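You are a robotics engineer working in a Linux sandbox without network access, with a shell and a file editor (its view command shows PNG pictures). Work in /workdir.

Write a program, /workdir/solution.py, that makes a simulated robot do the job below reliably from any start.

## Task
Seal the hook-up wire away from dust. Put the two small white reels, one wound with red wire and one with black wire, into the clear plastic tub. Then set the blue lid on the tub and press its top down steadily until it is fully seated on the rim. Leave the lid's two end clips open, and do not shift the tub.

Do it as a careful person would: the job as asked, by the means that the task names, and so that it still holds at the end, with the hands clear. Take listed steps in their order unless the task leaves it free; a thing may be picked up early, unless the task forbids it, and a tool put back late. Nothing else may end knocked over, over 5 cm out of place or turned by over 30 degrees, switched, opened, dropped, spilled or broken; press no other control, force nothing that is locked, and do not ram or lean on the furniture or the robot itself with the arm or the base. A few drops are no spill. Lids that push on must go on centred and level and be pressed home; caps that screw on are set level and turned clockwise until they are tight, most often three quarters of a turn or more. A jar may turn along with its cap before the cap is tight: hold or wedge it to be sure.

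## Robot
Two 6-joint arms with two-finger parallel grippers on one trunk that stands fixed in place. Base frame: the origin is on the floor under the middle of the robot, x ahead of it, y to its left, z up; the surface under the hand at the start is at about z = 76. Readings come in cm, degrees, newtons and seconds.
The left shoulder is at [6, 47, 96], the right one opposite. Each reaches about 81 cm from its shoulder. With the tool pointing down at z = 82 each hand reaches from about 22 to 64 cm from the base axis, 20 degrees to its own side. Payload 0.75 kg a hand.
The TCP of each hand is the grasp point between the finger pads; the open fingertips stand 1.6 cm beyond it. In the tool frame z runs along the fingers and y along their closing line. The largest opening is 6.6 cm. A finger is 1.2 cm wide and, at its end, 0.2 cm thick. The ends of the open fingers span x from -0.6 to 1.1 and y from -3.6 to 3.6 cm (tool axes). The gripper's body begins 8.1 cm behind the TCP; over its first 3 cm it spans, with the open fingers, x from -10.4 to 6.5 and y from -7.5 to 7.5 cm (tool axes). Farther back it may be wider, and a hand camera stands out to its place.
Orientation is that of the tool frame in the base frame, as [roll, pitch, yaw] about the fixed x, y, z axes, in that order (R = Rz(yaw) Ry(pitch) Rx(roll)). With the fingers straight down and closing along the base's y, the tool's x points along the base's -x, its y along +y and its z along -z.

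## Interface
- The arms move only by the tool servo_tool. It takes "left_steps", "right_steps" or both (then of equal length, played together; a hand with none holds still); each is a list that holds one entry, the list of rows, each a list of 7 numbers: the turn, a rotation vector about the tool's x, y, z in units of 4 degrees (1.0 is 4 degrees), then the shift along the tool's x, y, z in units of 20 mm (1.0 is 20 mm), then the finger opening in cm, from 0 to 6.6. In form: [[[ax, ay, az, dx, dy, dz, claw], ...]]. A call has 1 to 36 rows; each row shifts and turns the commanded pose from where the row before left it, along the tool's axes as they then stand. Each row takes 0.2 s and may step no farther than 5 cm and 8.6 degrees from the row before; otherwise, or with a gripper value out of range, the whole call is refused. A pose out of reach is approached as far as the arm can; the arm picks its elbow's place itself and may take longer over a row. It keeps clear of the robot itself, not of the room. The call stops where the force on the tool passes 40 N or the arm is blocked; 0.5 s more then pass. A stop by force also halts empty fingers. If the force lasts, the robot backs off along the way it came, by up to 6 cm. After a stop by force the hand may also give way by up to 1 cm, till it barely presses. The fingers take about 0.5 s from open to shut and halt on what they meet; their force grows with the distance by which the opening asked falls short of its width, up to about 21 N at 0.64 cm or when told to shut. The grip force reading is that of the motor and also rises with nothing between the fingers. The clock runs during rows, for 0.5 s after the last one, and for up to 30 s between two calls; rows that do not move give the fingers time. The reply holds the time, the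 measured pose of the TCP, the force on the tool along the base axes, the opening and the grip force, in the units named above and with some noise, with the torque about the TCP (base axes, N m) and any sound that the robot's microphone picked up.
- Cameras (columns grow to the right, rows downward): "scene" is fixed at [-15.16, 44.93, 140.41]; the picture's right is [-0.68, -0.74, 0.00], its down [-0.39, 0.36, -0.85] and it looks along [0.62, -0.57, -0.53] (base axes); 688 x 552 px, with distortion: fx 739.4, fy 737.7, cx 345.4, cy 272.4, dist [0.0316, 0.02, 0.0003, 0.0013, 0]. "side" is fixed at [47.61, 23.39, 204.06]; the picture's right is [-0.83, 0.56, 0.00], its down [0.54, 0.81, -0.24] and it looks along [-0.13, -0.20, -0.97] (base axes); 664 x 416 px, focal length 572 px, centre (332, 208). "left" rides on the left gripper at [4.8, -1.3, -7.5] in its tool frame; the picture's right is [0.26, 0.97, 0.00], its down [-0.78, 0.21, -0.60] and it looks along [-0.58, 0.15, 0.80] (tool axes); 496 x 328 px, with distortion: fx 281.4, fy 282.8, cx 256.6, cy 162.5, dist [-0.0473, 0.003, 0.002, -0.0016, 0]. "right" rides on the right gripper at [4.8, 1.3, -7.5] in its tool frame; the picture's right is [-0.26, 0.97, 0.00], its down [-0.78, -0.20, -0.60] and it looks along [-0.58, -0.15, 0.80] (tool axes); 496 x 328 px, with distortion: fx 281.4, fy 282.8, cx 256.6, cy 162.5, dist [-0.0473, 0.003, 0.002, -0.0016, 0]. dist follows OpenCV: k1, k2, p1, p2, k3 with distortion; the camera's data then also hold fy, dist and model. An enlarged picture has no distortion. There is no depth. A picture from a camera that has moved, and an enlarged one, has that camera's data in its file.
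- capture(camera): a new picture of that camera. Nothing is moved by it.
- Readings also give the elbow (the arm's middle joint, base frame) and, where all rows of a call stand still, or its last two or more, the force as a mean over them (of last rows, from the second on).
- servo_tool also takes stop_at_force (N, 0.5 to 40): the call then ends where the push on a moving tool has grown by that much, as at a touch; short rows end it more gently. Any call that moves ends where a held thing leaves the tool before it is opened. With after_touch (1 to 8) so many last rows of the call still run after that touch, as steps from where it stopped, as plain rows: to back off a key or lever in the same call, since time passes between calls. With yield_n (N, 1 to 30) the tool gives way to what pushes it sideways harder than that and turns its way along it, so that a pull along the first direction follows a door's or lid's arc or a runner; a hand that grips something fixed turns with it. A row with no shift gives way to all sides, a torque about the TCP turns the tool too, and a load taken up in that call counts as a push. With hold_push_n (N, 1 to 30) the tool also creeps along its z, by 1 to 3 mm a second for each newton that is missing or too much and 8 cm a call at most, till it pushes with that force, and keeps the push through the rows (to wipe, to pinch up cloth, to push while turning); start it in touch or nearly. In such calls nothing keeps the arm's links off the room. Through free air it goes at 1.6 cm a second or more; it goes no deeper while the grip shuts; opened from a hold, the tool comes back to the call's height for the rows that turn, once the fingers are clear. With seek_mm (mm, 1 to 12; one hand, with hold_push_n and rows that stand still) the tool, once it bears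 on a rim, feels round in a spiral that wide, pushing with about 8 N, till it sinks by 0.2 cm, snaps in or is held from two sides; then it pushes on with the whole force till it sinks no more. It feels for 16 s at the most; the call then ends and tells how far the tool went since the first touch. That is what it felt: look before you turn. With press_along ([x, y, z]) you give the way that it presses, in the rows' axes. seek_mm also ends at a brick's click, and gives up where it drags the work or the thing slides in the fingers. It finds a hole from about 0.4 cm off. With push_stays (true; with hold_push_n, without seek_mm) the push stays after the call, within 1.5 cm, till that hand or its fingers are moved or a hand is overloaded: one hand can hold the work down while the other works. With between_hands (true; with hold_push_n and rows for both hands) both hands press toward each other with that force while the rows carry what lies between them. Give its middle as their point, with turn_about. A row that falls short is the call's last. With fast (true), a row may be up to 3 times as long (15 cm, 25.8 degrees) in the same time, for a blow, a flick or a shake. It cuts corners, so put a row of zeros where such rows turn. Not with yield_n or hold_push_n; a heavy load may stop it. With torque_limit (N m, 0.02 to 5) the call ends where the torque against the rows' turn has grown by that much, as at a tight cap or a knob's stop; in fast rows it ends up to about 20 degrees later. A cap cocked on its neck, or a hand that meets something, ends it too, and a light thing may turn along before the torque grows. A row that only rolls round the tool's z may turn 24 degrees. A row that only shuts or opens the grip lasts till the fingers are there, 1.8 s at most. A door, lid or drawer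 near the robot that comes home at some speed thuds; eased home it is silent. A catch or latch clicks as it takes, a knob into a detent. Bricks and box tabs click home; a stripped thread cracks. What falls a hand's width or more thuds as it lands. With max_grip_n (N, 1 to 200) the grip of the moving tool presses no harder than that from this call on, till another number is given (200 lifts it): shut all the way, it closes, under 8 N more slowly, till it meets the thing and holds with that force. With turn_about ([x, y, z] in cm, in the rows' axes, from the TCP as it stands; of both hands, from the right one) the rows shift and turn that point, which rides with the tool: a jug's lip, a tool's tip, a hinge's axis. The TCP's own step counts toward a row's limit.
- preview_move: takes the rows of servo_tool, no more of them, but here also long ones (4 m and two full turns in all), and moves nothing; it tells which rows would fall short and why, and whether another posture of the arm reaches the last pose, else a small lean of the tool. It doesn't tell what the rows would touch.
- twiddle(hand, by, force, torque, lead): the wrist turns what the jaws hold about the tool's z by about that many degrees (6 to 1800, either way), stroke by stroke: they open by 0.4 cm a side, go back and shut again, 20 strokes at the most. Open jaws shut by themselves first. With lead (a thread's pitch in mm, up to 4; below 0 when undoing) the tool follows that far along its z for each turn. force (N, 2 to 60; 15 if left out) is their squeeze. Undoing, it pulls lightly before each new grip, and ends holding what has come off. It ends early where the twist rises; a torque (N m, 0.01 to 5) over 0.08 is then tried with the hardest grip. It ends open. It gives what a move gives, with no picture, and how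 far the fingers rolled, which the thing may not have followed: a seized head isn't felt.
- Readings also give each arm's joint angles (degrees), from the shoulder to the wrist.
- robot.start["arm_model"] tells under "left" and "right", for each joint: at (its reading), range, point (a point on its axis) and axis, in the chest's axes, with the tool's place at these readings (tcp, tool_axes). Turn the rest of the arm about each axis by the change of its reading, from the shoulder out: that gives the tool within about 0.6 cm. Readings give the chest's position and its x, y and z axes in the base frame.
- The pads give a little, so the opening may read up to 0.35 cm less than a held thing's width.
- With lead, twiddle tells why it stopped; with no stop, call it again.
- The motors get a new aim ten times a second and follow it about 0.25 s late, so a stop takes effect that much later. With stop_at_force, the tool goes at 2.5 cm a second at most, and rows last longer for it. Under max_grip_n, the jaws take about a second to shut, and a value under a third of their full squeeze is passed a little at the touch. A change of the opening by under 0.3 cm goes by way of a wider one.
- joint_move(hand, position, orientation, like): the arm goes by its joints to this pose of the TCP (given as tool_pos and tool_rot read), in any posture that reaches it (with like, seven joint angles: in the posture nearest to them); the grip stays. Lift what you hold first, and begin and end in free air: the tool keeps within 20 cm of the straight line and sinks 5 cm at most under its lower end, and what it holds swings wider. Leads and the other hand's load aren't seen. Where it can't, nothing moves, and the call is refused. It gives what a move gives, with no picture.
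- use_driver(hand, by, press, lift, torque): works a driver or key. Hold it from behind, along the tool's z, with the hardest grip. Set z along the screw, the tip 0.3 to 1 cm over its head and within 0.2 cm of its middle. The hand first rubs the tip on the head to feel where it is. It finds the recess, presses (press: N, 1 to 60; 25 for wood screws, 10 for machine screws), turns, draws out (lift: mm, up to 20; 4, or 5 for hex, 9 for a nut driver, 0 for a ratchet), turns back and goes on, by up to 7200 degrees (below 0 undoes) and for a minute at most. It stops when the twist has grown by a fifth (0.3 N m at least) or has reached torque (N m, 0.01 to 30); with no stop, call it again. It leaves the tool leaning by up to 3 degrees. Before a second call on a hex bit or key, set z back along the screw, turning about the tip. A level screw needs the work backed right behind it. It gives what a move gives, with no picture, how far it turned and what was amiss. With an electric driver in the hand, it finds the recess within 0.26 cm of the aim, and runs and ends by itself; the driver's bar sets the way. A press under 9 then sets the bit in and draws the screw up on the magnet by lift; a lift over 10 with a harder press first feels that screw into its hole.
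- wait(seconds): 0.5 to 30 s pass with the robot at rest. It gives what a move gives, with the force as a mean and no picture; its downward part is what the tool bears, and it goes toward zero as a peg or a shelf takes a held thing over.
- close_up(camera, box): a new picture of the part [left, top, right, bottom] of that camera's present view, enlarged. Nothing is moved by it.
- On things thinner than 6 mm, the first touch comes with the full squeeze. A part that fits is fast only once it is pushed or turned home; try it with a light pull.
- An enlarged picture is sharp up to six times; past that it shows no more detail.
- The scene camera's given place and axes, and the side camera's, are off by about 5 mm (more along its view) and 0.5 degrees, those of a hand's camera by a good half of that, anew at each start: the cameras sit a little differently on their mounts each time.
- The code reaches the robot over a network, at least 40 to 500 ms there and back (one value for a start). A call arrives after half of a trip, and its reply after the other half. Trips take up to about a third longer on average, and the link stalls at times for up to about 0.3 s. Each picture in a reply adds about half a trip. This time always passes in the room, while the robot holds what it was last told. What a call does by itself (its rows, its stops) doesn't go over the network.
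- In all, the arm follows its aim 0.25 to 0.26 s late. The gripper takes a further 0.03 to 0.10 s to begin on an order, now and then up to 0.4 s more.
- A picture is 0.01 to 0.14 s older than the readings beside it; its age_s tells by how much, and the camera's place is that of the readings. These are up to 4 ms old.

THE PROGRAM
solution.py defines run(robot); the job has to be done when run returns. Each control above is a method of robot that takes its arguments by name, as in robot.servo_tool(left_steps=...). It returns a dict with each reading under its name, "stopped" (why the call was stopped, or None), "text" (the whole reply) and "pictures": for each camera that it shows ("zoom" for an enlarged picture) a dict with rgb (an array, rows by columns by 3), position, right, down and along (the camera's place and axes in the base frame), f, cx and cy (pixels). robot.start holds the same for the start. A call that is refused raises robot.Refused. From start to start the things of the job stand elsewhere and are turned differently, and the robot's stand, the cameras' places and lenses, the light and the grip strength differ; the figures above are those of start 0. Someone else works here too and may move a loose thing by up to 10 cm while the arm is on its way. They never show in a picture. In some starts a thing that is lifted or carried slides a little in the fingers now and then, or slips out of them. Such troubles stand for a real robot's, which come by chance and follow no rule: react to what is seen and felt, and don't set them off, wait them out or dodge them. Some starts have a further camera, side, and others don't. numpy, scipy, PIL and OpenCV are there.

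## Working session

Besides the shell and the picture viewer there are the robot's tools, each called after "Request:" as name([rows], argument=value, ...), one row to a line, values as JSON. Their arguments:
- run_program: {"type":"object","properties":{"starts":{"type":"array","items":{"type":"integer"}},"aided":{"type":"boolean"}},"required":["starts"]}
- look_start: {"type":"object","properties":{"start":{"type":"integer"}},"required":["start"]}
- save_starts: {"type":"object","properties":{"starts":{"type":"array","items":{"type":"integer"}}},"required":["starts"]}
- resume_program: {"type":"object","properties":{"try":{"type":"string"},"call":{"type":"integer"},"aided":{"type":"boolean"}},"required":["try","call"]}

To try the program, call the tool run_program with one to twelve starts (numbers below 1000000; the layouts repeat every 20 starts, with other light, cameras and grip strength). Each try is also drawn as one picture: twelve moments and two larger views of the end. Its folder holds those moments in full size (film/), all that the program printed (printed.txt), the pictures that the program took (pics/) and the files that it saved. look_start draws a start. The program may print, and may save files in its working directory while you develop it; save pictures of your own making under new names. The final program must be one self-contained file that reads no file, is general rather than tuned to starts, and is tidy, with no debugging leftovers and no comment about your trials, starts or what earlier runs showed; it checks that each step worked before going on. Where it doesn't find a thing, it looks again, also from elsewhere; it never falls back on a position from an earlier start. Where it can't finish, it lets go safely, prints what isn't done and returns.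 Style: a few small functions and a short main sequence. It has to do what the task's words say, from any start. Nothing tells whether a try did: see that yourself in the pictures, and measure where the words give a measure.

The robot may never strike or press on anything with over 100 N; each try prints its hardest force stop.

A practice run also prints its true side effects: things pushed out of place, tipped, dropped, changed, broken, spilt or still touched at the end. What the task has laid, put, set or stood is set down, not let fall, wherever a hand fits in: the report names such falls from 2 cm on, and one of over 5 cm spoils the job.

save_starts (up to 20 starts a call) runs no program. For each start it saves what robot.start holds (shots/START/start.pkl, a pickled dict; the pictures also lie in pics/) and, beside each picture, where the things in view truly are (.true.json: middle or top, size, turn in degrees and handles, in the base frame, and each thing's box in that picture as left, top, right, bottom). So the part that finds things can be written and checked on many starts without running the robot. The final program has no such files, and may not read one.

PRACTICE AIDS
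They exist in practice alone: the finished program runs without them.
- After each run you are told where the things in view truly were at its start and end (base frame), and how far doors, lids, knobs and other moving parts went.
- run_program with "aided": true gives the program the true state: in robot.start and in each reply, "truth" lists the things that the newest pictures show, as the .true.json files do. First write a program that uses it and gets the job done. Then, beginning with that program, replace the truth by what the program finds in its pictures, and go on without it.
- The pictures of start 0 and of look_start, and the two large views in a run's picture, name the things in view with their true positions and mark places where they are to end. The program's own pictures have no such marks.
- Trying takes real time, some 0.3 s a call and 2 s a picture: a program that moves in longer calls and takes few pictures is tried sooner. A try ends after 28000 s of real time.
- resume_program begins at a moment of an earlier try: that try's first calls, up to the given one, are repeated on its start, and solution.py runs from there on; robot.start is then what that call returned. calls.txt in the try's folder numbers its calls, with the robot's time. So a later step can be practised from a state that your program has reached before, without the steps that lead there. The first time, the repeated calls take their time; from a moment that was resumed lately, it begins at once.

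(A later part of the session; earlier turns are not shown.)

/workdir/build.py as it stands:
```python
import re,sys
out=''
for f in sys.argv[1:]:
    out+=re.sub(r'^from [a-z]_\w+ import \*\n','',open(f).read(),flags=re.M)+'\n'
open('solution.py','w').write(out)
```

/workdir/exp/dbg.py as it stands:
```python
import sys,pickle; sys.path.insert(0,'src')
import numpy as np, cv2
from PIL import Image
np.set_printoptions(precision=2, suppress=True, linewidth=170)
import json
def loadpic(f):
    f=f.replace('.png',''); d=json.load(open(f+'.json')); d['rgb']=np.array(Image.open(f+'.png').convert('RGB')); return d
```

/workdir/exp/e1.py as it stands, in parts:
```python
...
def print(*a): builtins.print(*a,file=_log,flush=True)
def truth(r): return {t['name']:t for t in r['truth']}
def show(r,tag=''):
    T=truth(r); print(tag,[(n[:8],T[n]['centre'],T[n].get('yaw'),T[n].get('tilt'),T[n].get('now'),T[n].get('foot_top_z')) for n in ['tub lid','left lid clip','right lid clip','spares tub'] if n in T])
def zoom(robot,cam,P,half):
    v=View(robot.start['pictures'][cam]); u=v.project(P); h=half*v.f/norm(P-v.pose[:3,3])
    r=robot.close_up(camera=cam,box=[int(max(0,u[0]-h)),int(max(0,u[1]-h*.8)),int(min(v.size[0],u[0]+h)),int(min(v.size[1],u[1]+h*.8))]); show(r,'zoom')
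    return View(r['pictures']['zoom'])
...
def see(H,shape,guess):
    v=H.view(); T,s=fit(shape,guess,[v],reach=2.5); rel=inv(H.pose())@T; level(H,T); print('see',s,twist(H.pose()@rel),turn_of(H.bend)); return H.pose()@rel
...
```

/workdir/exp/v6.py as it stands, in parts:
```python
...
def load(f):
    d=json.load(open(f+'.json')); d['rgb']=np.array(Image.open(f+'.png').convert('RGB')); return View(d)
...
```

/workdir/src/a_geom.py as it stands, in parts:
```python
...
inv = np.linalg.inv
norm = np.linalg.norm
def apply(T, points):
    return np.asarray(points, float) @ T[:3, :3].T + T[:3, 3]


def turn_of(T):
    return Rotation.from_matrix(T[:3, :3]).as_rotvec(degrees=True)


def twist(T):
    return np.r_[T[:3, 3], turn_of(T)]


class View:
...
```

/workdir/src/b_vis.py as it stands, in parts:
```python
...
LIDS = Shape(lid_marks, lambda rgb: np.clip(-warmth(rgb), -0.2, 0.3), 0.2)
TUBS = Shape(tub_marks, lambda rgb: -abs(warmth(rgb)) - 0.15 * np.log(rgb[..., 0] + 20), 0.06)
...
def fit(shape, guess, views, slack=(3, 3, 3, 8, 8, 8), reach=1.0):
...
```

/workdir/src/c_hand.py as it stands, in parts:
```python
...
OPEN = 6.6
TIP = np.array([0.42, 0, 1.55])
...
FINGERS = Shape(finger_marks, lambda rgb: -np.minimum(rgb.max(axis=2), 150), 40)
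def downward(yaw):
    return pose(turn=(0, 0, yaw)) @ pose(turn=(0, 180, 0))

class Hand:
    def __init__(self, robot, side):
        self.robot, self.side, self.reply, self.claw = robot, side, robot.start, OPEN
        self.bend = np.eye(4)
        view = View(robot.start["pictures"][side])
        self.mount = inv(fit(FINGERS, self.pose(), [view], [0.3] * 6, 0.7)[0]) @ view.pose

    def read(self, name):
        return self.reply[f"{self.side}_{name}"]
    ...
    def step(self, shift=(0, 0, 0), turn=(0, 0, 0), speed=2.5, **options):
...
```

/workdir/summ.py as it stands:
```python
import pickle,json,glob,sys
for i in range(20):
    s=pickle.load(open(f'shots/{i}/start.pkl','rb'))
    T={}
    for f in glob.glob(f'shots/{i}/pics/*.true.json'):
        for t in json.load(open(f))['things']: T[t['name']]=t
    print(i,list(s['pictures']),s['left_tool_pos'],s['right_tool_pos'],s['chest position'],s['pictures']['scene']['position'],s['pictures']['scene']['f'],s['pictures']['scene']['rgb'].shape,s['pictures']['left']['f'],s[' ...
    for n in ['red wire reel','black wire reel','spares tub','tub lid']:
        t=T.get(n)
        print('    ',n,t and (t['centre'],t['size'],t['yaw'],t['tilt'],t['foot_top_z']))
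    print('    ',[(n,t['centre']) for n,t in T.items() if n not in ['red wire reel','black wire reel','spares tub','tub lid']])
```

View /workdir/pics/a.png

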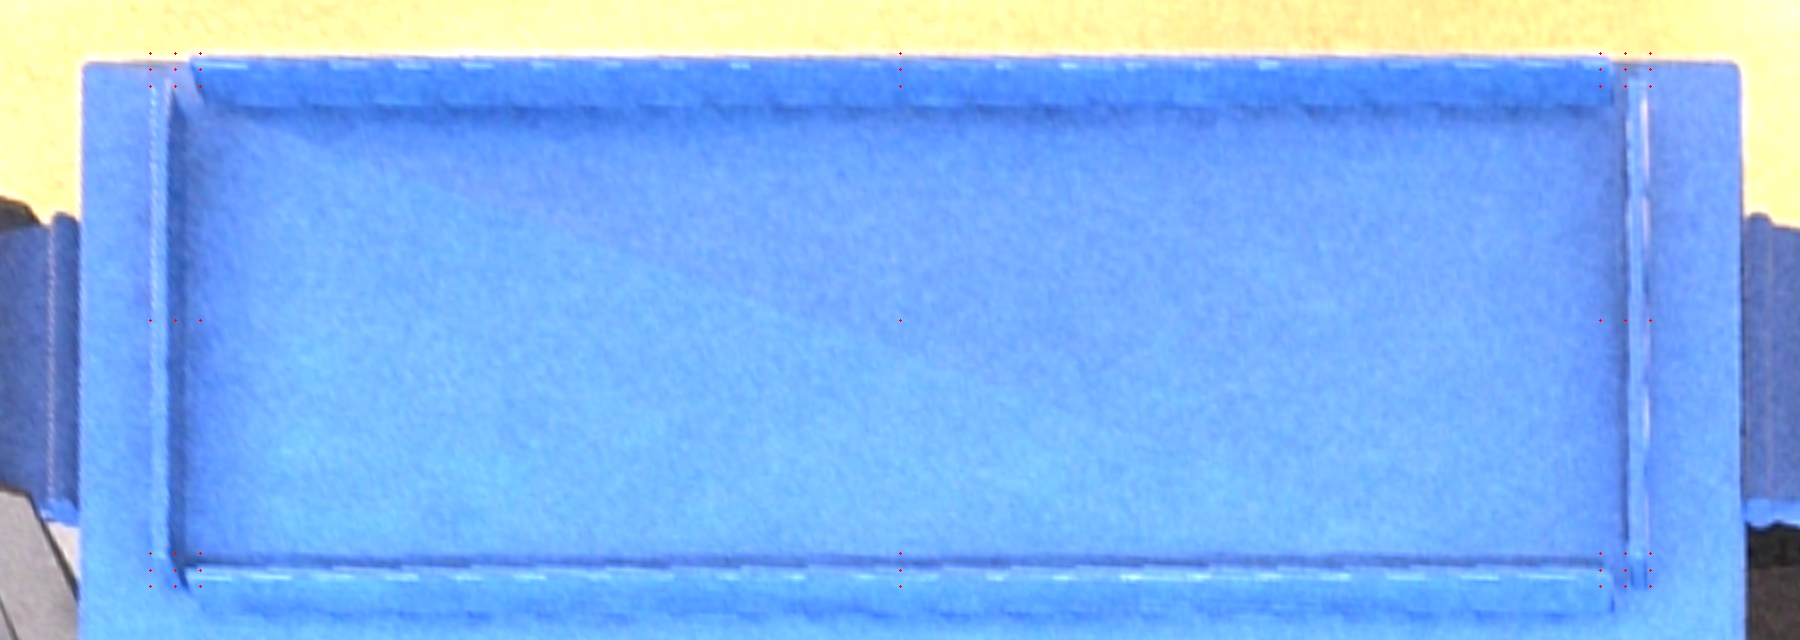

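```bash
cd /workdir
python3 - <<'E'
s=open('src/c_hand.py').read()
s=s[:s.index('class Hand')]+'''
PLAY = np.array([[-0.12, -1.4, -0.25, -0.12, -0.3, -0.12], [0.12, 0.3, 0.4, 0.08, 0.15, 0.12]])
STRAIN = np.array([0.5, 1.3, 0.9, 0.7, 0.9, 0.7])

def gap(start, end):
    return np.r_[end[:3, 3] - start[:3, 3], turn_of(end @ inv(start))]

def moved(T, by):
    return pose(T[:3, 3] + by[:3], by[3:]) @ pose(turn=turn_of(T))

class Hand:
    def __init__(self, robot, side):
        self.robot, self.side, self.reply, self.claw = robot, side, robot.start, OPEN
        self.model = robot.start["arm_model"][side]
        self.bend, self.aim = np.eye(4), self.reading()

    def calibrate(self):
        self.grip(OPEN)
        view = View(self.robot.capture(camera=self.side)["pictures"][self.side])
        self.mount = inv(fit(FINGERS, self.reading(), [view], [0.3] * 6, 0.7)[0]) @ view.pose

    def read(self, name):
        return self.reply[f"{self.side}_{name}"]

    def reading(self):
        return pose(self.read("tool_pos"), Rotation.from_euler("xyz", self.read("tool_rot"), degrees=True).as_rotvec(degrees=True))

    def pose(self):
        return moved(self.reading(), twist(self.bend))

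    def jacobian(self):
        T, joints = np.eye(4), []
        for axis, point, zero, angle in zip(*(self.model[k] for k in ("axis", "point", "at")), self.read("joint angles")):
            if any(axis):
                joints.append((T[:3, :3] @ axis, apply(T, point)))
                T = T @ pose(point, np.multiply(axis, angle - zero)) @ inv(pose(point))
        tcp = apply(T, self.model["tcp"])
        return np.array([[*np.radians(np.cross(axis, tcp - point)), *axis] for axis, point in joints]).T

    def send(self, aim, speed=2.5, **options):
        way = gap(self.aim, aim)
        count = int(np.ceil(max(norm(way[:3]) / speed, norm(way[3:]) / (3 * speed), 1)))
        path = [moved(self.aim, way * k / count) for k in range(count + 1)]
        steps = [twist(inv(a) @ b) for a, b in zip(path, path[1:])]
        rows = [np.r_[step[3:] / 4, step[:3] / 2, self.claw].tolist() for step in steps]
        for k in range(0, count, 36):
            self.reply = self.robot.servo_tool(**{self.side + "_steps": [rows[k:k + 36]]}, **options)
            if self.reply["stopped"]:
                self.aim = self.reading()
                return False
        self.aim = aim
        return True

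    def go(self, target, within=0.7, speed=2.5, tries=8):
        target = moved(target, -twist(self.bend))
        for k in range(tries+1):
            now, J = self.reading(), self.jacobian()
            way = gap(now, target)
            left = max(norm(way[:3]), norm(way[3:]) / 5)
            if left < within or k == tries:
                break
            need, lag = np.linalg.solve(J, way), np.linalg.solve(J, gap(now, self.aim))
            lead = np.clip(lag, np.where(need > 0.04, PLAY[1], PLAY[0] - STRAIN), np.where(need < -0.04, PLAY[0], PLAY[1] + STRAIN))
            if not self.send(moved(target, J @ lead), min(speed, 0.3 + left / 3)):
                return False
        print('go', k, way, self.read('wrist_force'), self.reply['time'])
        return True

    def grip(self, opening):
        self.claw = opening
        self.send(self.aim)

    def view(self):
        view = View(self.robot.capture(camera=self.side)["pictures"][self.side])
        view.pose = self.pose() @ self.mount
        return view
'''
open('src/c_hand.py','w').write(s)
e=open('exp/e1.py').read()
open('exp/ebase.py','w').write(e[:e.index('def run')]+'''
import pickle
LOG=[]
_send=Hand.send
def send(s,*a,**k):
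    r=_send(s,*a,**k); x=[l for l in s.reply['text'].split('\\n') if not l.startswith(('left','right','chest','time','stops so'))]
    if x: print('!!',x)
    LOG.append((s.jacobian(),gap(s.reading(),s.aim),s.read('wrist_force'),s.read('torque'),s.reading())); pickle.dump(LOG,open('log.pkl','wb')); return r
Hand.send=send
''')
E
cat > exp/e2.py <<'E'
def run(robot):
    r=robot.wait(seconds=.5); r['arm_model']=robot.start.get('arm_model') or MODEL; robot.start.update({k:v for k,v in r.items() if k!='pictures'})
    H=Hand(robot,'left'); H.calibrate()
    GR=pose((-9.65,0,0.13),(0,-15,0))@downward(0)@pose((-.35,0,-1.05))
    lid=pose((44.6,8.1,82.3),(0,0,-102)); lid=see(H,LIDS,lid)
    K=np.array([43,265,227,10,37,10.])
    for F in (0,12,28):
        if F:
            H.grip(0); P=downward(-50)@pose(-TIP); H.go(pose(lid[:3,3]+(0,0,4))@P); H.go(pose(lid[:3,3]+(0,0,.8))@P,.15); H.go(pose(lid[:3,3]+(0,0,0))@P,.15,tries=1)
            a=H.aim; J=H.jacobian(); d=J@np.degrees(np.degrees(J[2])*-.01/K); print('d',d*10)
            for f in np.arange(4,F+1,4):
                H.send(moved(a,d*f),.2); print(f,gap(pose(lid[:3,3])@P,H.pose()),H.read('wrist_force'))
            robot.wait(seconds=3); show(robot.capture(camera='scene'),'pressed'); H.send(a,.4)
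            H.go(pose(lid[:3,3]+(0,0,5))@P,speed=.5); H.grip(OPEN)
        H.go(lid@pose((0,0,4))@GR,.3); lid=see(H,LIDS,lid)
        H.go(lid@GR,.1); H.grip(0); H.go(lid@pose((0,0,.8),(0,2,0))@GR,.2,speed=.3); show(robot.capture(camera='scene'),'pulled')
        H.go(lid@GR,.1,speed=.3,tries=3); H.grip(OPEN); H.go(lid@pose((0,0,5))@GR,speed=.5); lid=see(H,LIDS,lid); show(H.reply,'back')
E
python3 -c "
import pickle;print('MODEL=',pickle.load(open('shots/16/start.pkl','rb'))['arm_model'])" > /tmp/m.py
python3 build.py src/a_geom.py src/b_vis.py src/c_hand.py exp/ebase.py /tmp/m.py exp/e2.py
```

```text
(no output)
```

Request:
resume_program(try="007_start16", call=89, aided=true)

```text
start 16: the program ran to its end; ended at 281 s after 134 calls; force stops 1, the hardest at 40 N; side effects: none; picture: runs/008_start16/film.png
truly, at the start (base frame, cm): red wire reel middle [46.3, -19.0, 77.2], turned -109.0 degrees; spares tub middle [44.2, 8.5, 79.0], turned 76.0 degrees; black wire reel middle [32.2, 18.4, 77.2], turned 152.0 degrees; right lid clip middle [32.0, -4.5, 76.7], turned to 99.9 degrees (shut 0.0, open 100.0); tub lid middle [32.0, 5.0, 76.3], turned -90.0 degrees; left lid clip middle [32.0, 14.5, 76.7], turned to 99.9 degrees (shut 0.0, open 100.0); sponge middle [57.5, 2.5, 76.9]; transmitter bind button middle [62.4, 15.7, 80.2], slid to -0.0 (shut 0.0, open 0.2); fourth motor middle [55.5, 42.8, 83.4], turned to 0.0 degrees (shut 0.0, open 360.0); red arming switch middle [63.6, 27.9, 81.4], turned to -22.0 degrees (shut -22.0, open 22.0); yaw stick middle [68.1, 15.9, 82.3], turned to 0.0 degrees (shut -26.0, open 26.0)
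truly, at the end (base frame, cm): red wire reel middle [46.3, -19.0, 77.2], turned -109.0 degrees; spares tub middle [44.6, 8.5, 79.0], turned 77.0 degrees; black wire reel middle [32.2, 18.4, 77.2], turned 152.0 degrees; left lid clip middle [46.8, 17.7, 82.3], turned to 100.0 degrees (shut 0.0, open 100.0); tub lid middle [44.6, 8.5, 81.9], turned -103.0 degrees; transmitter bind button middle [62.4, 15.7, 80.2], slid to -0.0 (shut 0.0, open 0.2); right lid clip middle [42.4, -0.8, 82.3], turned to 100.0 degrees (shut 0.0, open 100.0); red arming switch middle [63.6, 27.9, 81.4], turned to -22.0 degrees (shut -22.0, open 22.0); sponge middle [57.5, 2.5, 76.9]; yaw stick middle [68.1, 15.9, 82.3], turned to 0.0 degrees (shut -26.0, open 26.0); throttle stick middle [68.1, 26.0, 81.9], turned to -26.0 degrees (shut -26.0, open 26.0); radio transmitter middle [71.9, 20.5, 78.3], turned -98.0 degrees; fourth motor middle [55.5, 42.8, 83.4], turned to 0.0 degrees (shut 0.0, open 360.0); green power board middle [70.0, 0.0, 76.2], turned -84.0 degrees; white jumper wire middle [65.7, 48.9, 76.1]; steel parts dish middle [62.5, -34.0, 78.1], turned -90.0 degrees
truly, parts that move: right lid clip turns from 0 (shut) to 100 (open) degrees: 99.9 at the start, 99.9 to 100 on the way, 100 at the end; left lid clip turns from 0 (shut) to 100 (open) degrees: 99.9 at the start, 93.8 to 100 on the way, 100 at the end; transmitter bind button slides from 0 (shut) to 2 (open) mm: -0 at the start, -0 to -0 on the way, -0 at the end; fourth motor turns from 0 (shut) to 360 (open) degrees: 0 at the start, 0 to 0 on the way, 0 at the end; red arming switch turns from -22 (shut) to 22 (open) degrees: -22 at the start, -22 to -22 on the way, -22 at the end; yaw stick turns from -26 (shut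) to 26 (open) degrees: 0 at the start, 0 to 0 on the way, 0 at the end; transmitter power switch turns from -22 (shut) to 22 (open) degrees: -22 at the start, -22 to -22 on the way, -22 at the end; throttle stick turns from -26 (shut) to 26 (open) degrees: -26 at the start, -26 to -26 on the way, -26 at the end
```

```bash
cd /workdir; sed "s/, None//g; s/'left lid'/L/; s/('right li'[^)]*)//" runs/008*/log.txt | cut -c1-170
```

```text
see [np.float64(0.9210526315789473)] [  44.59    8.15   82.37   -0.     -0.   -100.87] [ 2.76 -0.92  0.  ]
go 5 [-0.06 -0.05 -0.23  0.17  0.26 -0.25] [-0.6, -0.1, 2.3] 103.3
see [np.float64(0.9736842105263158)] [  44.71    8.16   82.33    0.     -0.   -100.6 ] [ 2.86 -0.8  -0.  ]
go 8 [-0.18  0.   -0.32 -0.17  0.49 -0.06] [-13.8, 9.4, 0.9] 112.2
go 5 [-0.09  0.08 -0.15  0.04  0.55  0.01] [5.1, -1.8, 2.9] 122.5
pulled [('tub lid', [44.1, 8.3, 82.4], -104.0, 3, [81.5, 83.3]), (L, [46.4, 17.5, 83.3], 98.2), , ('spares t', [44.2, 8.5, 79.5], 76.0, 3, [76.0, 83.0])]
go 3 [-0.2   0.01 -0.28  0.22  0.42 -0.07] [6.8, -2.9, 5.9] 126.5
go 4 [-0.16 -0.07 -0.53  0.16  0.63  0.07] [-14.4, 7.9, -0.5] 135.3
see [np.float64(1.0)] [  44.65    8.1    82.35   -0.      0.   -101.69] [ 2.75 -0.91 -0.  ]
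back [('tub lid', [44.1, 8.3, 81.9], -104.0, 0, [81.6, 82.3]), (L, [46.4, 17.5, 82.3], 100.0), , ('spares t', [44.1, 8.4, 79.0], 76.0, 0, [76.0, 82.0])]
go 1 [-0.33  0.06 -0.52  0.36  0.78  0.02] [-18.7, 18.5, -2.7] 139.4
go 8 [-0.04 -0.18 -0.44 -0.44  0.5   0.02] [15.3, -13.9, -2.2] 150.4
go 1 [-0.29  0.12 -1.11  0.48  1.27 -0.09] [4.1, -4.0, 4.3] 151.8
d [-0.37  0.55 -1.57  1.75  1.22 -0.11]
4 [ 0.2  -0.04  0.77 -0.45 -0.99  0.03] [2.7, -1.7, 4.5]
8 [ 0.06  0.17  0.11  0.25 -0.27  0.07] [-3.7, 2.6, 2.6]
12 [ 0.05  0.17  0.01  0.39 -0.28 -0.03] [-10.1, 9.3, 6.3]
pressed [('tub lid', [44.1, 8.4, 81.9], -104.0, 0, [81.6, 82.3]), (L, [46.4, 17.5, 82.3], 100.0), , ('spares t', [44.1, 8.4, 79.0], 76.0, 0, [76.0, 82.0])]
go 3 [ 0.08 -0.12 -0.36 -0.13 -0.02  0.33] [-10.7, 8.5, -1.8] 168.3
go 6 [-0.   -0.05 -0.28  0.15  0.12  0.07] [-5.5, 1.8, 2.1] 177.1
see [np.float64(0.9912280701754386)] [  44.68    8.06   82.35    0.     -0.   -101.74] [ 2.74 -0.86 -0.  ]
go 6 [ 0.08  0.01  0.04  0.14 -0.03  0.15] [2.7, -1.7, 3.6] 183.6
go 7 [ 0.01 -0.06 -0.03  0.16  0.06 -0.19] [-2.3, 0.8, 1.8] 196.3
pulled [('tub lid', [44.3, 8.4, 82.5], -103.0, 4, [81.5, 83.5]), (L, [46.5, 17.6, 83.5], 97.0), , ('spares t', [44.4, 8.7, 79.6], 77.0, 4, [76.0, 83.2])]
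go 2 [-0.07 -0.04 -0.01  0.14  0.45 -0.1 ] [6.8, -3.0, 3.5] 199.0
go 3 [-0.17  0.07 -0.57  0.65  0.93  0.11] [1.5, -0.4, 5.9] 207.1
see [np.float64(0.9824561403508771)] [  44.73    8.12   82.35   -0.     -0.   -101.18] [ 2.85 -0.82 -0.  ]
back [('tub lid', [44.2, 8.4, 81.9], -104.0, 0, [81.6, 82.3]), (L, [46.4, 17.6, 82.3], 100.0), , ('spares t', [44.2, 8.4, 79.0], 76.0, 0, [76.0, 82.0])]
go 1 [-0.36  0.03 -0.53  0.35  0.9  -0.18] [-19.3, 19.1, -2.1] 211.0
go 2 [-0.07  0.1   0.06  0.16  0.35  0.33] [0.6, -1.1, 3.2] 213.3
go 1 [-0.2   0.08 -0.33  0.31  0.48  0.03] [6.1, -5.4, 4.6] 214.4
d [-0.35  0.57 -1.56  1.76  1.15 -0.13]
4 [ 0.18 -0.01  0.03 -0.16 -0.36  0.25] [6.1, -7.9, 11.2]
8 [ 0.18  0.01  0.02 -0.17 -0.37  0.45] [5.9, -6.9, 13.8]
12 [ 0.18  0.01  0.   -0.03 -0.38  0.45] [1.8, -4.4, 17.7]
16 [ 0.19  0.02 -0.02  0.12 -0.39  0.36] [7.3, -8.4, 22.9]
20 [ 0.18  0.01 -0.04  0.52 -0.71  0.36] [-4.8, 3.3, 21.7]
24 [ 0.18  0.02 -0.05  0.68 -0.43  0.27] [0.1, -2.5, 28.3]
28 [ 0.19  0.04 -0.07  0.81 -0.59  0.27] [-10.2, 7.4, 29.7]
pressed [('tub lid', [44.2, 8.5, 81.9], -104.0, 0, [81.6, 82.3]), (L, [46.5, 17.7, 82.2], 100.0), , ('spares t', [44.2, 8.5, 79.0], 76.0, 0, [76.0, 82.0])]
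go 2 [-0.13  0.21 -0.25  0.63  0.88 -0.27] [15.8, -15.1, 1.8] 237.4
go 7 [-0.02  0.02 -0.26  0.07  0.15 -0.25] [0.5, -0.5, 3.3] 247.1
see [np.float64(0.9736842105263158)] [  44.81    8.25   82.36    0.      0.   -101.07] [ 2.72 -0.84 -0.  ]
go 8 [-0.04  0.05 -0.36  0.01  0.21 -0.05] [-15.6, 9.1, 1.6] 257.5
go 6 [-0.12  0.09 -0.04  0.26  0.45 -0.03] [3.7, -0.7, 3.9] 268.9
pulled [('tub lid', [44.4, 8.5, 82.3], -104.0, 3, [81.5, 83.1]), (L, [46.6, 17.7, 83.1], 98.7), , ('spares t', [44.5, 8.7, 79.4], 76.0, 3, [76.0, 82.8])]
go 3 [-0.33  0.06 -0.33  0.65  0.37 -0.74] [12.8, -5.6, 7.3] 272.8
go 3 [-0.   -0.11 -0.68  0.34  0.33  0.19] [3.5, -1.9, 5.3] 280.6
see [np.float64(1.0)] [  45.15    8.24   82.38   -0.     -0.   -100.95] [ 2.81 -0.9  -0.  ]
back [('tub lid', [44.6, 8.5, 81.9], -103.0, 0, [81.6, 82.3]), (L, [46.8, 17.7, 82.3], 100.0), , ('spares t', [44.6, 8.5, 79.0], 77.0, 0, [76.0, 82.0])]
```

```bash
cd /workdir
cat > exp/k.py <<'E'
from dbg import *
L=pickle.load(open(sys.argv[1]+'/log.pkl','rb'))
lag=np.array([np.linalg.solve(J,g) for J,g,F,M,T in L]); tau=np.array([np.degrees(J[:3].T@F)*.01+J[3:].T@M for J,g,F,M,T in L])
for i in range(6):
    a,b=np.polyfit(lag[:,i],tau[:,i],1); r=tau[:,i]-a*lag[:,i]-b
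    print(i,'K',round(-np.degrees(a)),'zero lag',round(-b/a,2),'res deg',round(r.std()/abs(a),2),np.percentile(lag[:,i],[3,15,50,85,97]))
E
python3 exp/k.py runs/008_start16
```

```text
0 K 79 zero lag 0.04 res deg 0.37 [-0.25 -0.17 -0.03  0.17  0.25]
1 K 165 zero lag 1.1 res deg 0.83 [-0.58  0.81  1.82  2.07  3.29]
2 K 220 zero lag 0.43 res deg 0.69 [-0.33 -0.03  0.64  1.1   1.79]
3 K 4 zero lag 1.39 res deg 4.36 [-0.32 -0.11  0.22  0.77  0.95]
4 K 19 zero lag 0.03 res deg 5.57 [-0.62 -0.39  0.1   0.52  0.79]
5 K 1 zero lag -0.24 res deg 2.37 [-0.63 -0.48 -0.17  0.17  0.47]
```

```bash
cd /workdir; cat > exp/e3.py <<'E'
def measure(robot,tubs,tag):
    for cam,B in tubs.items():
        v=zoom(robot,cam,B[:3,3]+(0,0,2),13)
        L,s=fit(LIDS,B@pose((0,0,3.3)),[v],reach=1); print(tag,cam,twist(inv(B)@L),s)
def run(robot):
    H=Hand(robot,'left'); R=Hand(robot,'right'); R.go(pose((30,-40,105))@downward(0)); H.calibrate(); H.go(pose((28,25,105))@downward(0))
    GR=pose((-9.65,0,0.13),(0,-15,0))@downward(0)@pose((-.35,0,-1.2))
    t=truth(robot.start)['spares tub']; tub=pose(t['centre'],(0,0,t['yaw']%180-180))
    off={8.5:(0,.2,0),7.6:(0,.4,0),10.2:(.35,0,0)}[t['centre'][1]]
    tubs={c:fit(TUBS,tub,[zoom(robot,c,tub[:3,3],13)],reach=2,slack=(2,2,2,.5,.5,5))[0] for c in ('scene',)}
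    H.go(tub@pose((0,0,10))@GR); tub=see(H,TUBS,tub)
    H.go(tub@pose((0,0,5))@GR,.3); tub=see(H,TUBS,tub)
    H.go(tub@pose((0,0,10))@GR)
    t=truth(H.reply)['tub lid']; lid=pose([*t['centre'][:2],76.575],(0,0,t['yaw']))
    H.go(lid@pose((0,0,12))@GR); lid=see(H,LIDS,lid)
    H.go(lid@pose((0,0,4))@GR,.2); lid=see(H,LIDS,lid)
    H.go(lid@pose((0,0,1))@GR,.15); H.go(lid@GR,.1,tries=3); zoom(robot,'scene',lid[:3,3]+(0,9,1),5)
    H.grip(0); print(H.read('opening'))
    H.go(lid@pose((0,0,12))@GR,speed=1)
    H.go(tub@pose((0,0,9))@GR,speed=1)
    H.go(tub@pose((0,0,6))@GR,speed=1)
    held,s=fit(LIDS,H.pose()@inv(GR),[H.view()]); print(s,twist(GR@inv(H.pose())@held)); G2=inv(held)@H.pose()
    for z in (4.6,4,3.5):
        H.go(tub@pose(off)@pose((0,0,z))@G2,.08,speed=.5); print('believe',twist(inv(tub)@H.pose()@inv(G2)))
        if z<4.5: measure(robot,tubs,'held')
    H.grip(6.6); H.go(pose((0,0,6))@H.pose()); measure(robot,tubs,'released')
    K=np.array([43,265,227,10,37,10.]); top=tub[:3,3]+(0,0,3.6)
    H.grip(0); P=downward(-50)@pose(-TIP); H.go(pose(top+(0,0,4))@P); H.go(pose(top+(0,0,.8))@P,.15); H.go(pose(top)@P,.15,tries=1)
    a=H.aim; J=H.jacobian(); d=J@np.degrees(np.degrees(J[2])*-.01/K)
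    for f in (2,4,8,12,16,20):
        H.send(moved(a,d*f),.2); print(f,gap(pose(top)@P,H.pose())[:3],H.read('wrist_force'),truth(H.reply)['tub lid']['foot_top_z'])
    robot.wait(seconds=3); H.send(a,.4)
    H.go(pose(top+(-8,8,12))@P,speed=.5); measure(robot,tubs,'pressed')
E
python3 build.py src/a_geom.py src/b_vis.py src/c_hand.py exp/ebase.py exp/e3.py
```

```text
(no output)
```

Request:
run_program(starts=[16,3,15], aided=true)

```text
start 16: the program ran to its end; ended at 87 s after 63 calls; force stops 0; side effects: none; picture: runs/009_start16/film.png
truly, at the start (base frame, cm): red wire reel middle [46.3, -19.0, 77.2], turned -109.0 degrees; spares tub middle [44.2, 8.5, 79.0], turned 76.0 degrees; black wire reel middle [32.2, 18.4, 77.2], turned 152.0 degrees; right lid clip middle [32.0, -4.5, 76.7], turned to 99.9 degrees (shut 0.0, open 100.0); tub lid middle [32.0, 5.0, 76.3], turned -90.0 degrees; left lid clip middle [32.0, 14.5, 76.7], turned to 99.9 degrees (shut 0.0, open 100.0); sponge middle [57.5, 2.5, 76.9]; transmitter bind button middle [62.4, 15.7, 80.2], slid to -0.0 (shut 0.0, open 0.2); fourth motor middle [55.5, 42.8, 83.4], turned to 0.0 degrees (shut 0.0, open 360.0); red arming switch middle [63.6, 27.9, 81.4], turned to -22.0 degrees (shut -22.0, open 22.0); yaw stick middle [68.1, 15.9, 82.3], turned to 0.0 degrees (shut -26.0, open 26.0)
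truly, at the end (base frame, cm): red wire reel middle [46.3, -19.0, 77.2], turned -109.0 degrees; spares tub middle [43.3, 9.5, 79.0], turned 76.0 degrees; black wire reel middle [32.2, 18.4, 77.2], turned 152.0 degrees; left lid clip middle [45.6, 18.7, 82.3], turned to 100.0 degrees (shut 0.0, open 100.0); tub lid middle [43.3, 9.5, 82.0], turned -104.0 degrees; right lid clip middle [40.9, 0.3, 82.3], turned to 100.0 degrees (shut 0.0, open 100.0); transmitter bind button middle [62.4, 15.7, 80.2], slid to -0.0 (shut 0.0, open 0.2); sponge middle [57.5, 2.5, 76.9]; red arming switch middle [63.6, 27.9, 81.4], turned to -22.0 degrees (shut -22.0, open 22.0); yaw stick middle [68.1, 15.9, 82.3], turned to 0.0 degrees (shut -26.0, open 26.0); fourth motor middle [55.5, 42.8, 83.4], turned to 0.0 degrees (shut 0.0, open 360.0); throttle stick middle [68.1, 26.0, 81.9], turned to -26.0 degrees (shut -26.0, open 26.0); radio transmitter middle [71.9, 20.5, 78.3], turned -98.0 degrees; green power board middle [70.0, 0.0, 76.2], turned -84.0 degrees; steel parts dish middle [62.5, -34.0, 78.1], turned -90.0 degrees
truly, parts that move: right lid clip turns from 0 (shut) to 100 (open) degrees: 99.9 at the start, 99.9 to 100 on the way, 100 at the end; left lid clip turns from 0 (shut) to 100 (open) degrees: 99.9 at the start, 98.1 to 100 on the way, 100 at the end; transmitter bind button slides from 0 (shut) to 2 (open) mm: -0 at the start, -0 to -0 on the way, -0 at the end; fourth motor turns from 0 (shut) to 360 (open) degrees: 0 at the start, 0 to 0 on the way, 0 at the end; red arming switch turns from -22 (shut) to 22 (open) degrees: -22 at the start, -22 to -22 on the way, -22 at the end; yaw stick turns from -26 (shut) to 26 (open) degrees: 0 at the start, 0 to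 0 on the way, 0 at the end; transmitter power switch turns from -22 (shut) to 22 (open) degrees: -22 at the start, -22 to -22 on the way, -22 at the end; throttle stick turns from -26 (shut) to 26 (open) degrees: -26 at the start, -26 to -26 on the way, -26 at the end

start 3: the program ran to its end; ended at 91 s after 69 calls; force stops 0; side effects: none; picture: runs/009_start3/film.png
truly, at the start (base frame, cm): red wire reel middle [35.2, -17.3, 77.2], turned 180.0 degrees; spares tub middle [46.1, 7.6, 79.0], turned 104.0 degrees; black wire reel middle [43.3, 20.2, 77.2], turned 82.0 degrees; right lid clip middle [32.0, -4.5, 76.7], turned to 99.9 degrees (shut 0.0, open 100.0); left lid clip middle [32.0, 14.5, 76.7], turned to 99.9 degrees (shut 0.0, open 100.0); tub lid middle [32.0, 5.0, 76.3], turned -90.0 degrees; sponge middle [57.5, 2.5, 76.9]; transmitter bind button middle [62.4, 15.7, 80.2], slid to -0.0 (shut 0.0, open 0.2); fourth motor middle [55.5, 42.8, 83.4], turned to 0.0 degrees (shut 0.0, open 360.0); red arming switch middle [63.6, 27.9, 81.4], turned to -22.0 degrees (shut -22.0, open 22.0); yaw stick middle [68.1, 15.9, 82.3], turned to 0.0 degrees (shut -26.0, open 26.0)
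truly, at the end (base frame, cm): red wire reel middle [35.2, -17.3, 77.2], turned 180.0 degrees; spares tub middle [44.6, 8.9, 79.0], turned 104.0 degrees; black wire reel middle [43.3, 20.2, 77.2], turned 82.0 degrees; left lid clip middle [42.7, 18.3, 82.4], turned to 100.0 degrees (shut 0.0, open 100.0); tub lid middle [45.0, 9.1, 82.1], turned -76.0 degrees; right lid clip middle [47.3, -0.1, 82.4], turned to 100.0 degrees (shut 0.0, open 100.0); transmitter bind button middle [62.4, 15.7, 80.2], slid to -0.0 (shut 0.0, open 0.2); sponge middle [57.5, 2.5, 76.9]; yaw stick middle [68.1, 15.9, 82.3], turned to 0.0 degrees (shut -26.0, open 26.0); throttle stick middle [68.1, 26.0, 81.9], turned to -26.0 degrees (shut -26.0, open 26.0); radio transmitter middle [71.9, 20.4, 78.3], turned -98.0 degrees; green power board middle [70.0, 0.0, 76.2], turned -84.0 degrees; steel parts dish middle [62.5, -34.0, 78.1], turned -90.0 degrees
truly, parts that move: right lid clip turns from 0 (shut) to 100 (open) degrees: 99.9 at the start, 99.9 to 100 on the way, 100 at the end; left lid clip turns from 0 (shut) to 100 (open) degrees: 99.9 at the start, 97.9 to 100 on the way, 100 at the end; transmitter bind button slides from 0 (shut) to 2 (open) mm: -0 at the start, -0 to -0 on the way, -0 at the end; fourth motor turns from 0 (shut) to 360 (open) degrees: 0 at the start, 0 to 0 on the way, 0 at the end; red arming switch turns from -22 (shut) to 22 (open) degrees: -22 at the start, -22 to -22 on the way, -22 at the end; yaw stick turns from -26 (shut) to 26 (open) degrees: 0 at the start, 0 to 0 on the way, 0 at the end; transmitter power switch turns from -22 (shut) to 22 (open) degrees: -22 at the start, -22 to -22 on the way, -22 at the end; throttle stick turns from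 -26 (shut) to 26 (open) degrees: -26 at the start, -26 to -26 on the way, -26 at the end

start 15: the program ran to its end; ended at 112 s after 70 calls; force stops 0; side effects: none; picture: runs/009_start15/film.png
truly, at the start (base frame, cm): red wire reel middle [42.5, -20.6, 77.2], turned 117.0 degrees; spares tub middle [45.3, 10.2, 79.0], turned -105.0 degrees; black wire reel middle [32.4, 16.1, 77.2], turned -60.0 degrees; left lid clip middle [32.0, 9.5, 76.7], turned to 99.9 degrees (shut 0.0, open 100.0); right lid clip middle [32.0, -9.5, 76.7], turned to 99.9 degrees (shut 0.0, open 100.0); tub lid middle [32.0, 0.0, 76.3], turned -90.0 degrees; fourth propeller nut middle [55.5, 37.8, 86.9], turned -90.0 degrees; fourth motor middle [55.5, 37.8, 83.4], turned to 0.0 degrees (shut 0.0, open 360.0); transmitter bind button middle [62.4, 10.7, 80.2], slid to -0.0 (shut 0.0, open 0.2); red arming switch middle [63.6, 22.9, 81.4], turned to -22.0 degrees (shut -22.0, open 22.0); sponge middle [57.5, -2.5, 76.9]; yaw stick middle [68.1, 10.9, 82.3], turned to 0.0 degrees (shut -26.0, open 26.0); throttle stick middle [68.1, 21.0, 81.9], turned to -26.0 degrees (shut -26.0, open 26.0); transmitter power switch middle [68.3, 16.0, 81.4], turned to -22.0 degrees (shut -22.0, open 22.0)
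truly, at the end (base frame, cm): red wire reel middle [42.5, -20.6, 77.2], turned 117.0 degrees; spares tub middle [42.8, 4.5, 79.0], turned -104.0 degrees; black wire reel middle [32.4, 16.1, 77.2], turned -60.0 degrees; left lid clip middle [46.6, 20.6, 83.1], turned to 100.0 degrees (shut 0.0, open 100.0); tub lid middle [44.4, 11.4, 82.3], turned -104.0 degrees; right lid clip middle [42.1, 2.2, 82.2], turned to 100.0 degrees (shut 0.0, open 100.0); fourth propeller nut middle [55.5, 37.8, 86.9], turned -90.0 degrees; transmitter bind button middle [62.4, 10.7, 80.2], slid to -0.0 (shut 0.0, open 0.2); fourth motor middle [55.5, 37.8, 83.4], turned to 0.0 degrees (shut 0.0, open 360.0); throttle stick middle [68.1, 21.0, 81.9], turned to -26.0 degrees (shut -26.0, open 26.0); yaw stick middle [68.1, 10.9, 82.3], turned to 0.0 degrees (shut -26.0, open 26.0); sponge middle [57.5, -2.5, 76.9]; radio transmitter middle [71.9, 15.5, 78.3], turned -98.0 degrees; black jumper wire middle [65.9, 43.8, 76.1]; green power board middle [70.0, -5.0, 76.2], turned -84.0 degrees; steel parts dish middle [62.5, -39.0, 78.1], turned -90.0 degrees
truly, parts that move: left lid clip turns from 0 (shut) to 100 (open) degrees: 99.9 at the start, 98.1 to 100 on the way, 100 at the end; right lid clip turns from 0 (shut) to 100 (open) degrees: 99.9 at the start, 99.9 to 100 on the way, 100 at the end; fourth motor turns from 0 (shut) to 360 (open) degrees: 0 at the start, 0 to 0 on the way, 0 at the end; transmitter bind button slides from 0 (shut) to 2 (open) mm: -0 at the start, -0 to -0 on the way, -0 at the end; red arming switch turns from -22 (shut) to 22 (open) degrees: -22 at the start, -22 to -22 on the way, -22 at the end; yaw stick turns from -26 (shut) to 26 (open) degrees: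 0 at the start, 0 to 0 on the way, 0 at the end; throttle stick turns from -26 (shut) to 26 (open) degrees: -26 at the start, -26 to -26 on the way, -26 at the end; transmitter power switch turns from -22 (shut) to 22 (open) degrees: -22 at the start, -22 to -22 on the way, -22 at the end
```

```bash
cd /workdir; grep ^go runs/009_start16/log.txt | cut -c1-50; for d in runs/009*; do echo $d; grep -v ^go $d/log.txt | sed "s/, None//g; s/'left lid', [^]]*]/L/; s/('right li'[^)]*)//; s/np.float64//; s/, 0, .76.0, 82.0.//; s/\(\.[0-9][0-9]\)[0-9]*/\1/g; s/  */ /g" | cut -c1-170; done
```

```text
go 2 [ 0.02  0.18 -0.01 -0.5   0.4   0.1 ] [2.3, -
go 1 [-0.03  0.05 -0.53  0.7   0.3  -0.2 ] [8.7, -
go 1 [ 0.29 -0.18  0.24 -0.28 -0.73  0.11] [-17.3,
go 1 [-0.06  0.07 -0.08 -0.04 -0.2   0.31] [4.8, -
go 1 [ 0.03  0.04  0.5  -0.07 -0.83  0.12] [-2.4, 
go 2 [-0.05 -0.09 -0.18  0.37  0.23  0.11] [-1.6, 
go 1 [-0.1   0.06 -0.11  0.19  0.15  0.32] [4.1, -
go 1 [ 0.1   0.07  0.06  0.3  -0.26  0.42] [3.6, -
go 3 [ 0.13  0.06  0.01 -0.02 -0.09  0.56] [-10.9,
go 1 [-0.16  0.11  0.15 -0.3  -0.3  -0.08] [-0.7, 
go 1 [ 0.14  0.02 -0.15  0.15 -0.34 -0.18] [-17.8,
go 1 [ 0.02  0.04  0.04  0.07 -0.23  0.09] [-3.8, 
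go 8 [-0.03  0.03  0.02  0.06  0.13  0.03] [7.2, -
go 2 [0.04 0.04 0.01 0.14 0.01 0.06] [-10.7, 4.9, 
go 7 [ 0.02 -0.03 -0.04  0.03 -0.06  0.09] [-17.7,
go 1 [ 0.14  0.    0.51 -0.39 -0.89 -0.19] [-1.8, 
go 1 [-0.03 -0.01 -0.13  0.29  0.24  0.2 ] [-20.3,
go 1 [-0.06  0.03  0.12 -0.31 -0.14 -0.4 ] [4.9, -
go 1 [ 0.05  0.01  0.07 -0.15 -0.01 -0.1 ] [5.4, -
go 2 [ 0.1  -0.06 -0.05 -0.05 -0.44  0.01] [13.7, 
runs/009_start15
zoom [('tub lid', [32.0, 0.0, 76.3], -90.0, 0, [76.0, 76.7]), (L, 99.9), , ('spares t', [45.3, 10.2, 79.0], -105.0)]
see [(0.98)] [ 46.33 9.8 79.19 -0. -0. -99.5 ] [ 2.84 -1.2 0. ]
see [(0.35)] [ 47.28 9.83 79.17 -0.01 0. -100.56] [ 3.24 -6.22 0.12]
see [(0.87)] [ 33.21 -0.22 76.96 0. -0. -83.89] [ 2.46 -2.24 0.05]
see [(0.98)] [ 33.26 -0.22 76.82 0. -0. -83.48] [ 2.59 -1.86 0.04]
zoom [('tub lid', [32.0, 0.0, 76.3], -90.0, 0, [76.0, 76.7]), (L, 99.9), , ('spares t', [43.8, 3.5, 79.0], -106.0)]
4.28
[(0.72)] [ 0.08 0.06 -0.11 0.16 0.71 0.23]
believe [ 0.32 -0.06 4.6 -0.2 0. 0. ]
believe [ 0.37 -0.05 3.92 -0.21 0.11 -0.3 ]
zoom [('tub lid', [45.9, 9.9, 82.6], -107.0, 1, [82.2, 83.1]), (L, 98.1), , ('spares t', [43.8, 3.5, 79.0], -106.0)]
held scene [ 0.13 0.83 3.91 -1.59 0.53 -1.98] [(0.93)]
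believe [ 0.39 0. 3.51 -0.19 -0.1 0.1 ]
zoom [('tub lid', [46.0, 9.9, 82.4], -107.0, 2, [81.8, 83.0]), (L, 99.3), , ('spares t', [43.8, 3.5, 79.0], -106.0)]
held scene [ 0.18 0.88 3.68 -1.59 -0.82 -1.57] [(0.93)]
zoom [('tub lid', [46.0, 9.9, 82.3], -107.0, 0, [82.0, 82.7]), (L, 100.0), , ('spares t', [43.8, 3.5, 79.0], -106.0)]
released scene [ 0.2 0.96 3.7 -0.47 0.31 -1.54] [(1.0)]
2 [ 0.03 -0.03 0.16] [9.8, -8.2, 13.3] [82.0, 82.7]
4 [ 0.04 -0.04 0.15] [3.6, -3.7, 12.9] [82.0, 82.7]
8 [ 0.05 -0.03 0.13] [-1.0, -0.1, 15.7] [82.0, 82.7]
12 [ 0.05 -0.03 0.12] [-13.3, 10.5, 15.7] [81.9, 82.7]
16 [ 0.06 -0.01 0.09] [2.0, -2.7, 24.2] [81.9, 82.7]
20 [0.07 0. 0.08] [-2.3, -0.1, 26.5] [81.9, 82.7]
zoom [('tub lid', [44.4, 11.4, 82.3], -104.0, 3, [81.6, 83.1]), (L, 100.0), , ('spares t', [42.8, 4.5, 79.0], -104.0)]
pressed scene [-0.83 -1. 3.69 -0.53 2.97 1.11] [(1.0)]
runs/009_start16
zoom [('tub lid', [32.0, 5.0, 76.3], -90.0, 0, [76.0, 76.7]), (L, 99.9), , ('spares t', [44.2, 8.5, 79.0], 76.0)]
see [(0.99)] [ 44.65 8.19 79.14 -0. -0. -101.77] [ 2.66 -0.93 0. ]
see [(0.94)] [ 44.8 8.23 79.2 0. -0. -101.38] [ 2.43 -0.61 -0.01]
see [(0.80)] [ 32.58 4.74 76.74 -0. 0. -87.05] [ 2.18 -1.37 0.01]
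see [(1.0)] [ 32.83 4.86 76.65 0. 0. -86.52] [ 1.9 -1.14 0.01]
zoom [('tub lid', [32.0, 5.0, 76.3], -90.0, 0, [76.0, 76.7]), (L, 99.9), , ('spares t', [44.2, 8.5, 79.0], 76.0)]
4.29
[(0.72)] [-0.03 0.16 -0.26 0.18 1.17 0.61]
believe [ 0.02 0.24 4.59 0.13 -0.04 -0.03]
believe [ 0.05 0.16 4.02 0.04 -0.14 -0.06]
zoom [('tub lid', [44.3, 8.5, 82.7], -104.0, 1, [82.3, 83.2]), (L, 98.1), , ('spares t', [44.2, 8.5, 79.0], 76.0)]
held scene [ 0.04 0.16 4.08 0.55 0.47 -0.01] [(0.90)]
believe [-0.03 0.16 3.55 -0.06 -0.04 -0.09]
zoom [('tub lid', [44.3, 8.5, 82.3], -104.0, 1, [81.8, 82.8]), (L, 98.2), , ('spares t', [44.3, 8.5, 79.0], 76.0)]
held scene [ 0.01 0.14 3.66 0.36 0.41 -0.03] [(0.90)]
zoom [('tub lid', [44.3, 8.5, 81.9], -104.0, 0, [81.6, 82.3]), (L, 99.9), , ('spares t', [44.3, 8.5, 79.0], 76.0)]
released scene [ 0.01 0.21 3.36 1.06 -0.15 -0.1 ] [(1.0)]
2 [-0.22 0.03 -0.37] [5.5, -4.6, 5.0] [81.6, 82.3]
4 [-0.21 0.05 -0.45] [-7.2, 6.3, 5.7] [81.6, 82.3]
8 [-0.22 0.05 -0.46] [-13.4, 12.7, 8.8] [81.6, 82.3]
!! ['heard: snap']
12 [-0.22 0.06 -0.48] [5.0, -5.7, 15.2] [81.6, 82.3]
16 [-0.22 0.07 -0.49] [2.6, -4.1, 19.7] [81.6, 82.3]
20 [-0.24 0.07 -0.51] [7.5, -8.2, 24.7] [81.6, 82.3]
zoom [('tub lid', [43.3, 9.5, 82.0], -104.0, 0, [81.6, 82.3]), (L, 100.0), , ('spares t', [43.3, 9.5, 79.0], 76.0)]
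pressed scene [-0.69 -1.03 3.36 1.01 -0.12 -0.1 ] [(1.0)]
runs/009_start3
zoom [('tub lid', [32.0, 5.0, 76.3], -90.0, 0, [76.0, 76.7]), (L, 99.9), , ('spares t', [46.1, 7.6, 79.0], 104.0)]
see [(0.88)] [ 45.7 7.46 78.88 0. -0. -78.14] [-0.49 0.96 0. ]
see [(0.95)] [ 45.78 7.45 78.9 -0. -0. -78.2 ] [-0.38 0.96 0. ]
see [(0.79)] [ 31.7 5.03 76.41 -0. -0. -92.17] [-0.31 0.99 0. ]
see [(0.95)] [ 31.63 5.01 76.4 -0. -0. -92.39] [-0.05 0.9 0. ]
zoom [('tub lid', [32.0, 5.0, 76.3], -90.0, 0, [76.0, 76.7]), (L, 99.9), , ('spares t', [46.1, 7.6, 79.0], 104.0)]
4.29
[(0.70)] [ 0.06 -0.1 -0.16 0.49 0.89 -0.75]
believe [ 0. 0.27 4.68 -0.02 0.02 -0.33]
believe [-0.02 0.36 4.08 -0.21 -0.08 -0.08]
zoom [('tub lid', [46.5, 7.7, 83.0], -76.0, 1, [82.6, 83.4]), (L, 98.1), , ('spares t', [46.1, 7.6, 79.0], 104.0)]
held scene [-0.08 0.32 4.07 -0.26 0.45 -0.16] [(0.97)]
believe [ 0.02 0.39 3.52 0.08 0.03 -0. ]
zoom [('tub lid', [46.5, 7.7, 82.5], -76.0, 0, [82.1, 82.9]), (L, 98.2), , ('spares t', [46.0, 7.6, 79.0], 104.0)]
held scene [-0.05 0.36 3.55 0.04 0.56 -0.04] [(0.97)]
zoom [('tub lid', [46.5, 7.7, 82.2], -76.0, 3, [81.6, 82.8]), (L, 100.0), , ('spares t', [46.0, 7.6, 79.0], 104.0)]
released scene [-0.04 0.36 3.29 3.3 0.42 -0.07] [(1.0)]
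2 [-0.12 0.01 -0.03] [-3.7, 4.4, 7.7] [81.6, 82.7]
4 [-0.12 0.01 -0.04] [-15.0, 13.6, 8.5] [81.6, 82.7]
8 [-0.11 0. -0.05] [-9.0, 10.3, 12.5] [81.6, 82.7]
12 [-0.12 0. -0.06] [-8.6, 9.4, 15.7] [81.6, 82.7]
16 [-0.12 0.01 -0.06] [-5.5, 5.7, 19.8] [81.6, 82.7]
20 [-0.13 0.01 -0.07] [-14.8, 16.0, 20.5] [81.6, 82.7]
zoom [('tub lid', [45.0, 9.1, 82.1], -76.0, 2, [81.6, 82.6]), (L, 100.0), , ('spares t', [44.6, 8.9, 79.0], 104.0)]
pressed scene [ 0.16 -1.18 2.25 0.49 0.04 0.01] [(0.54)]
```

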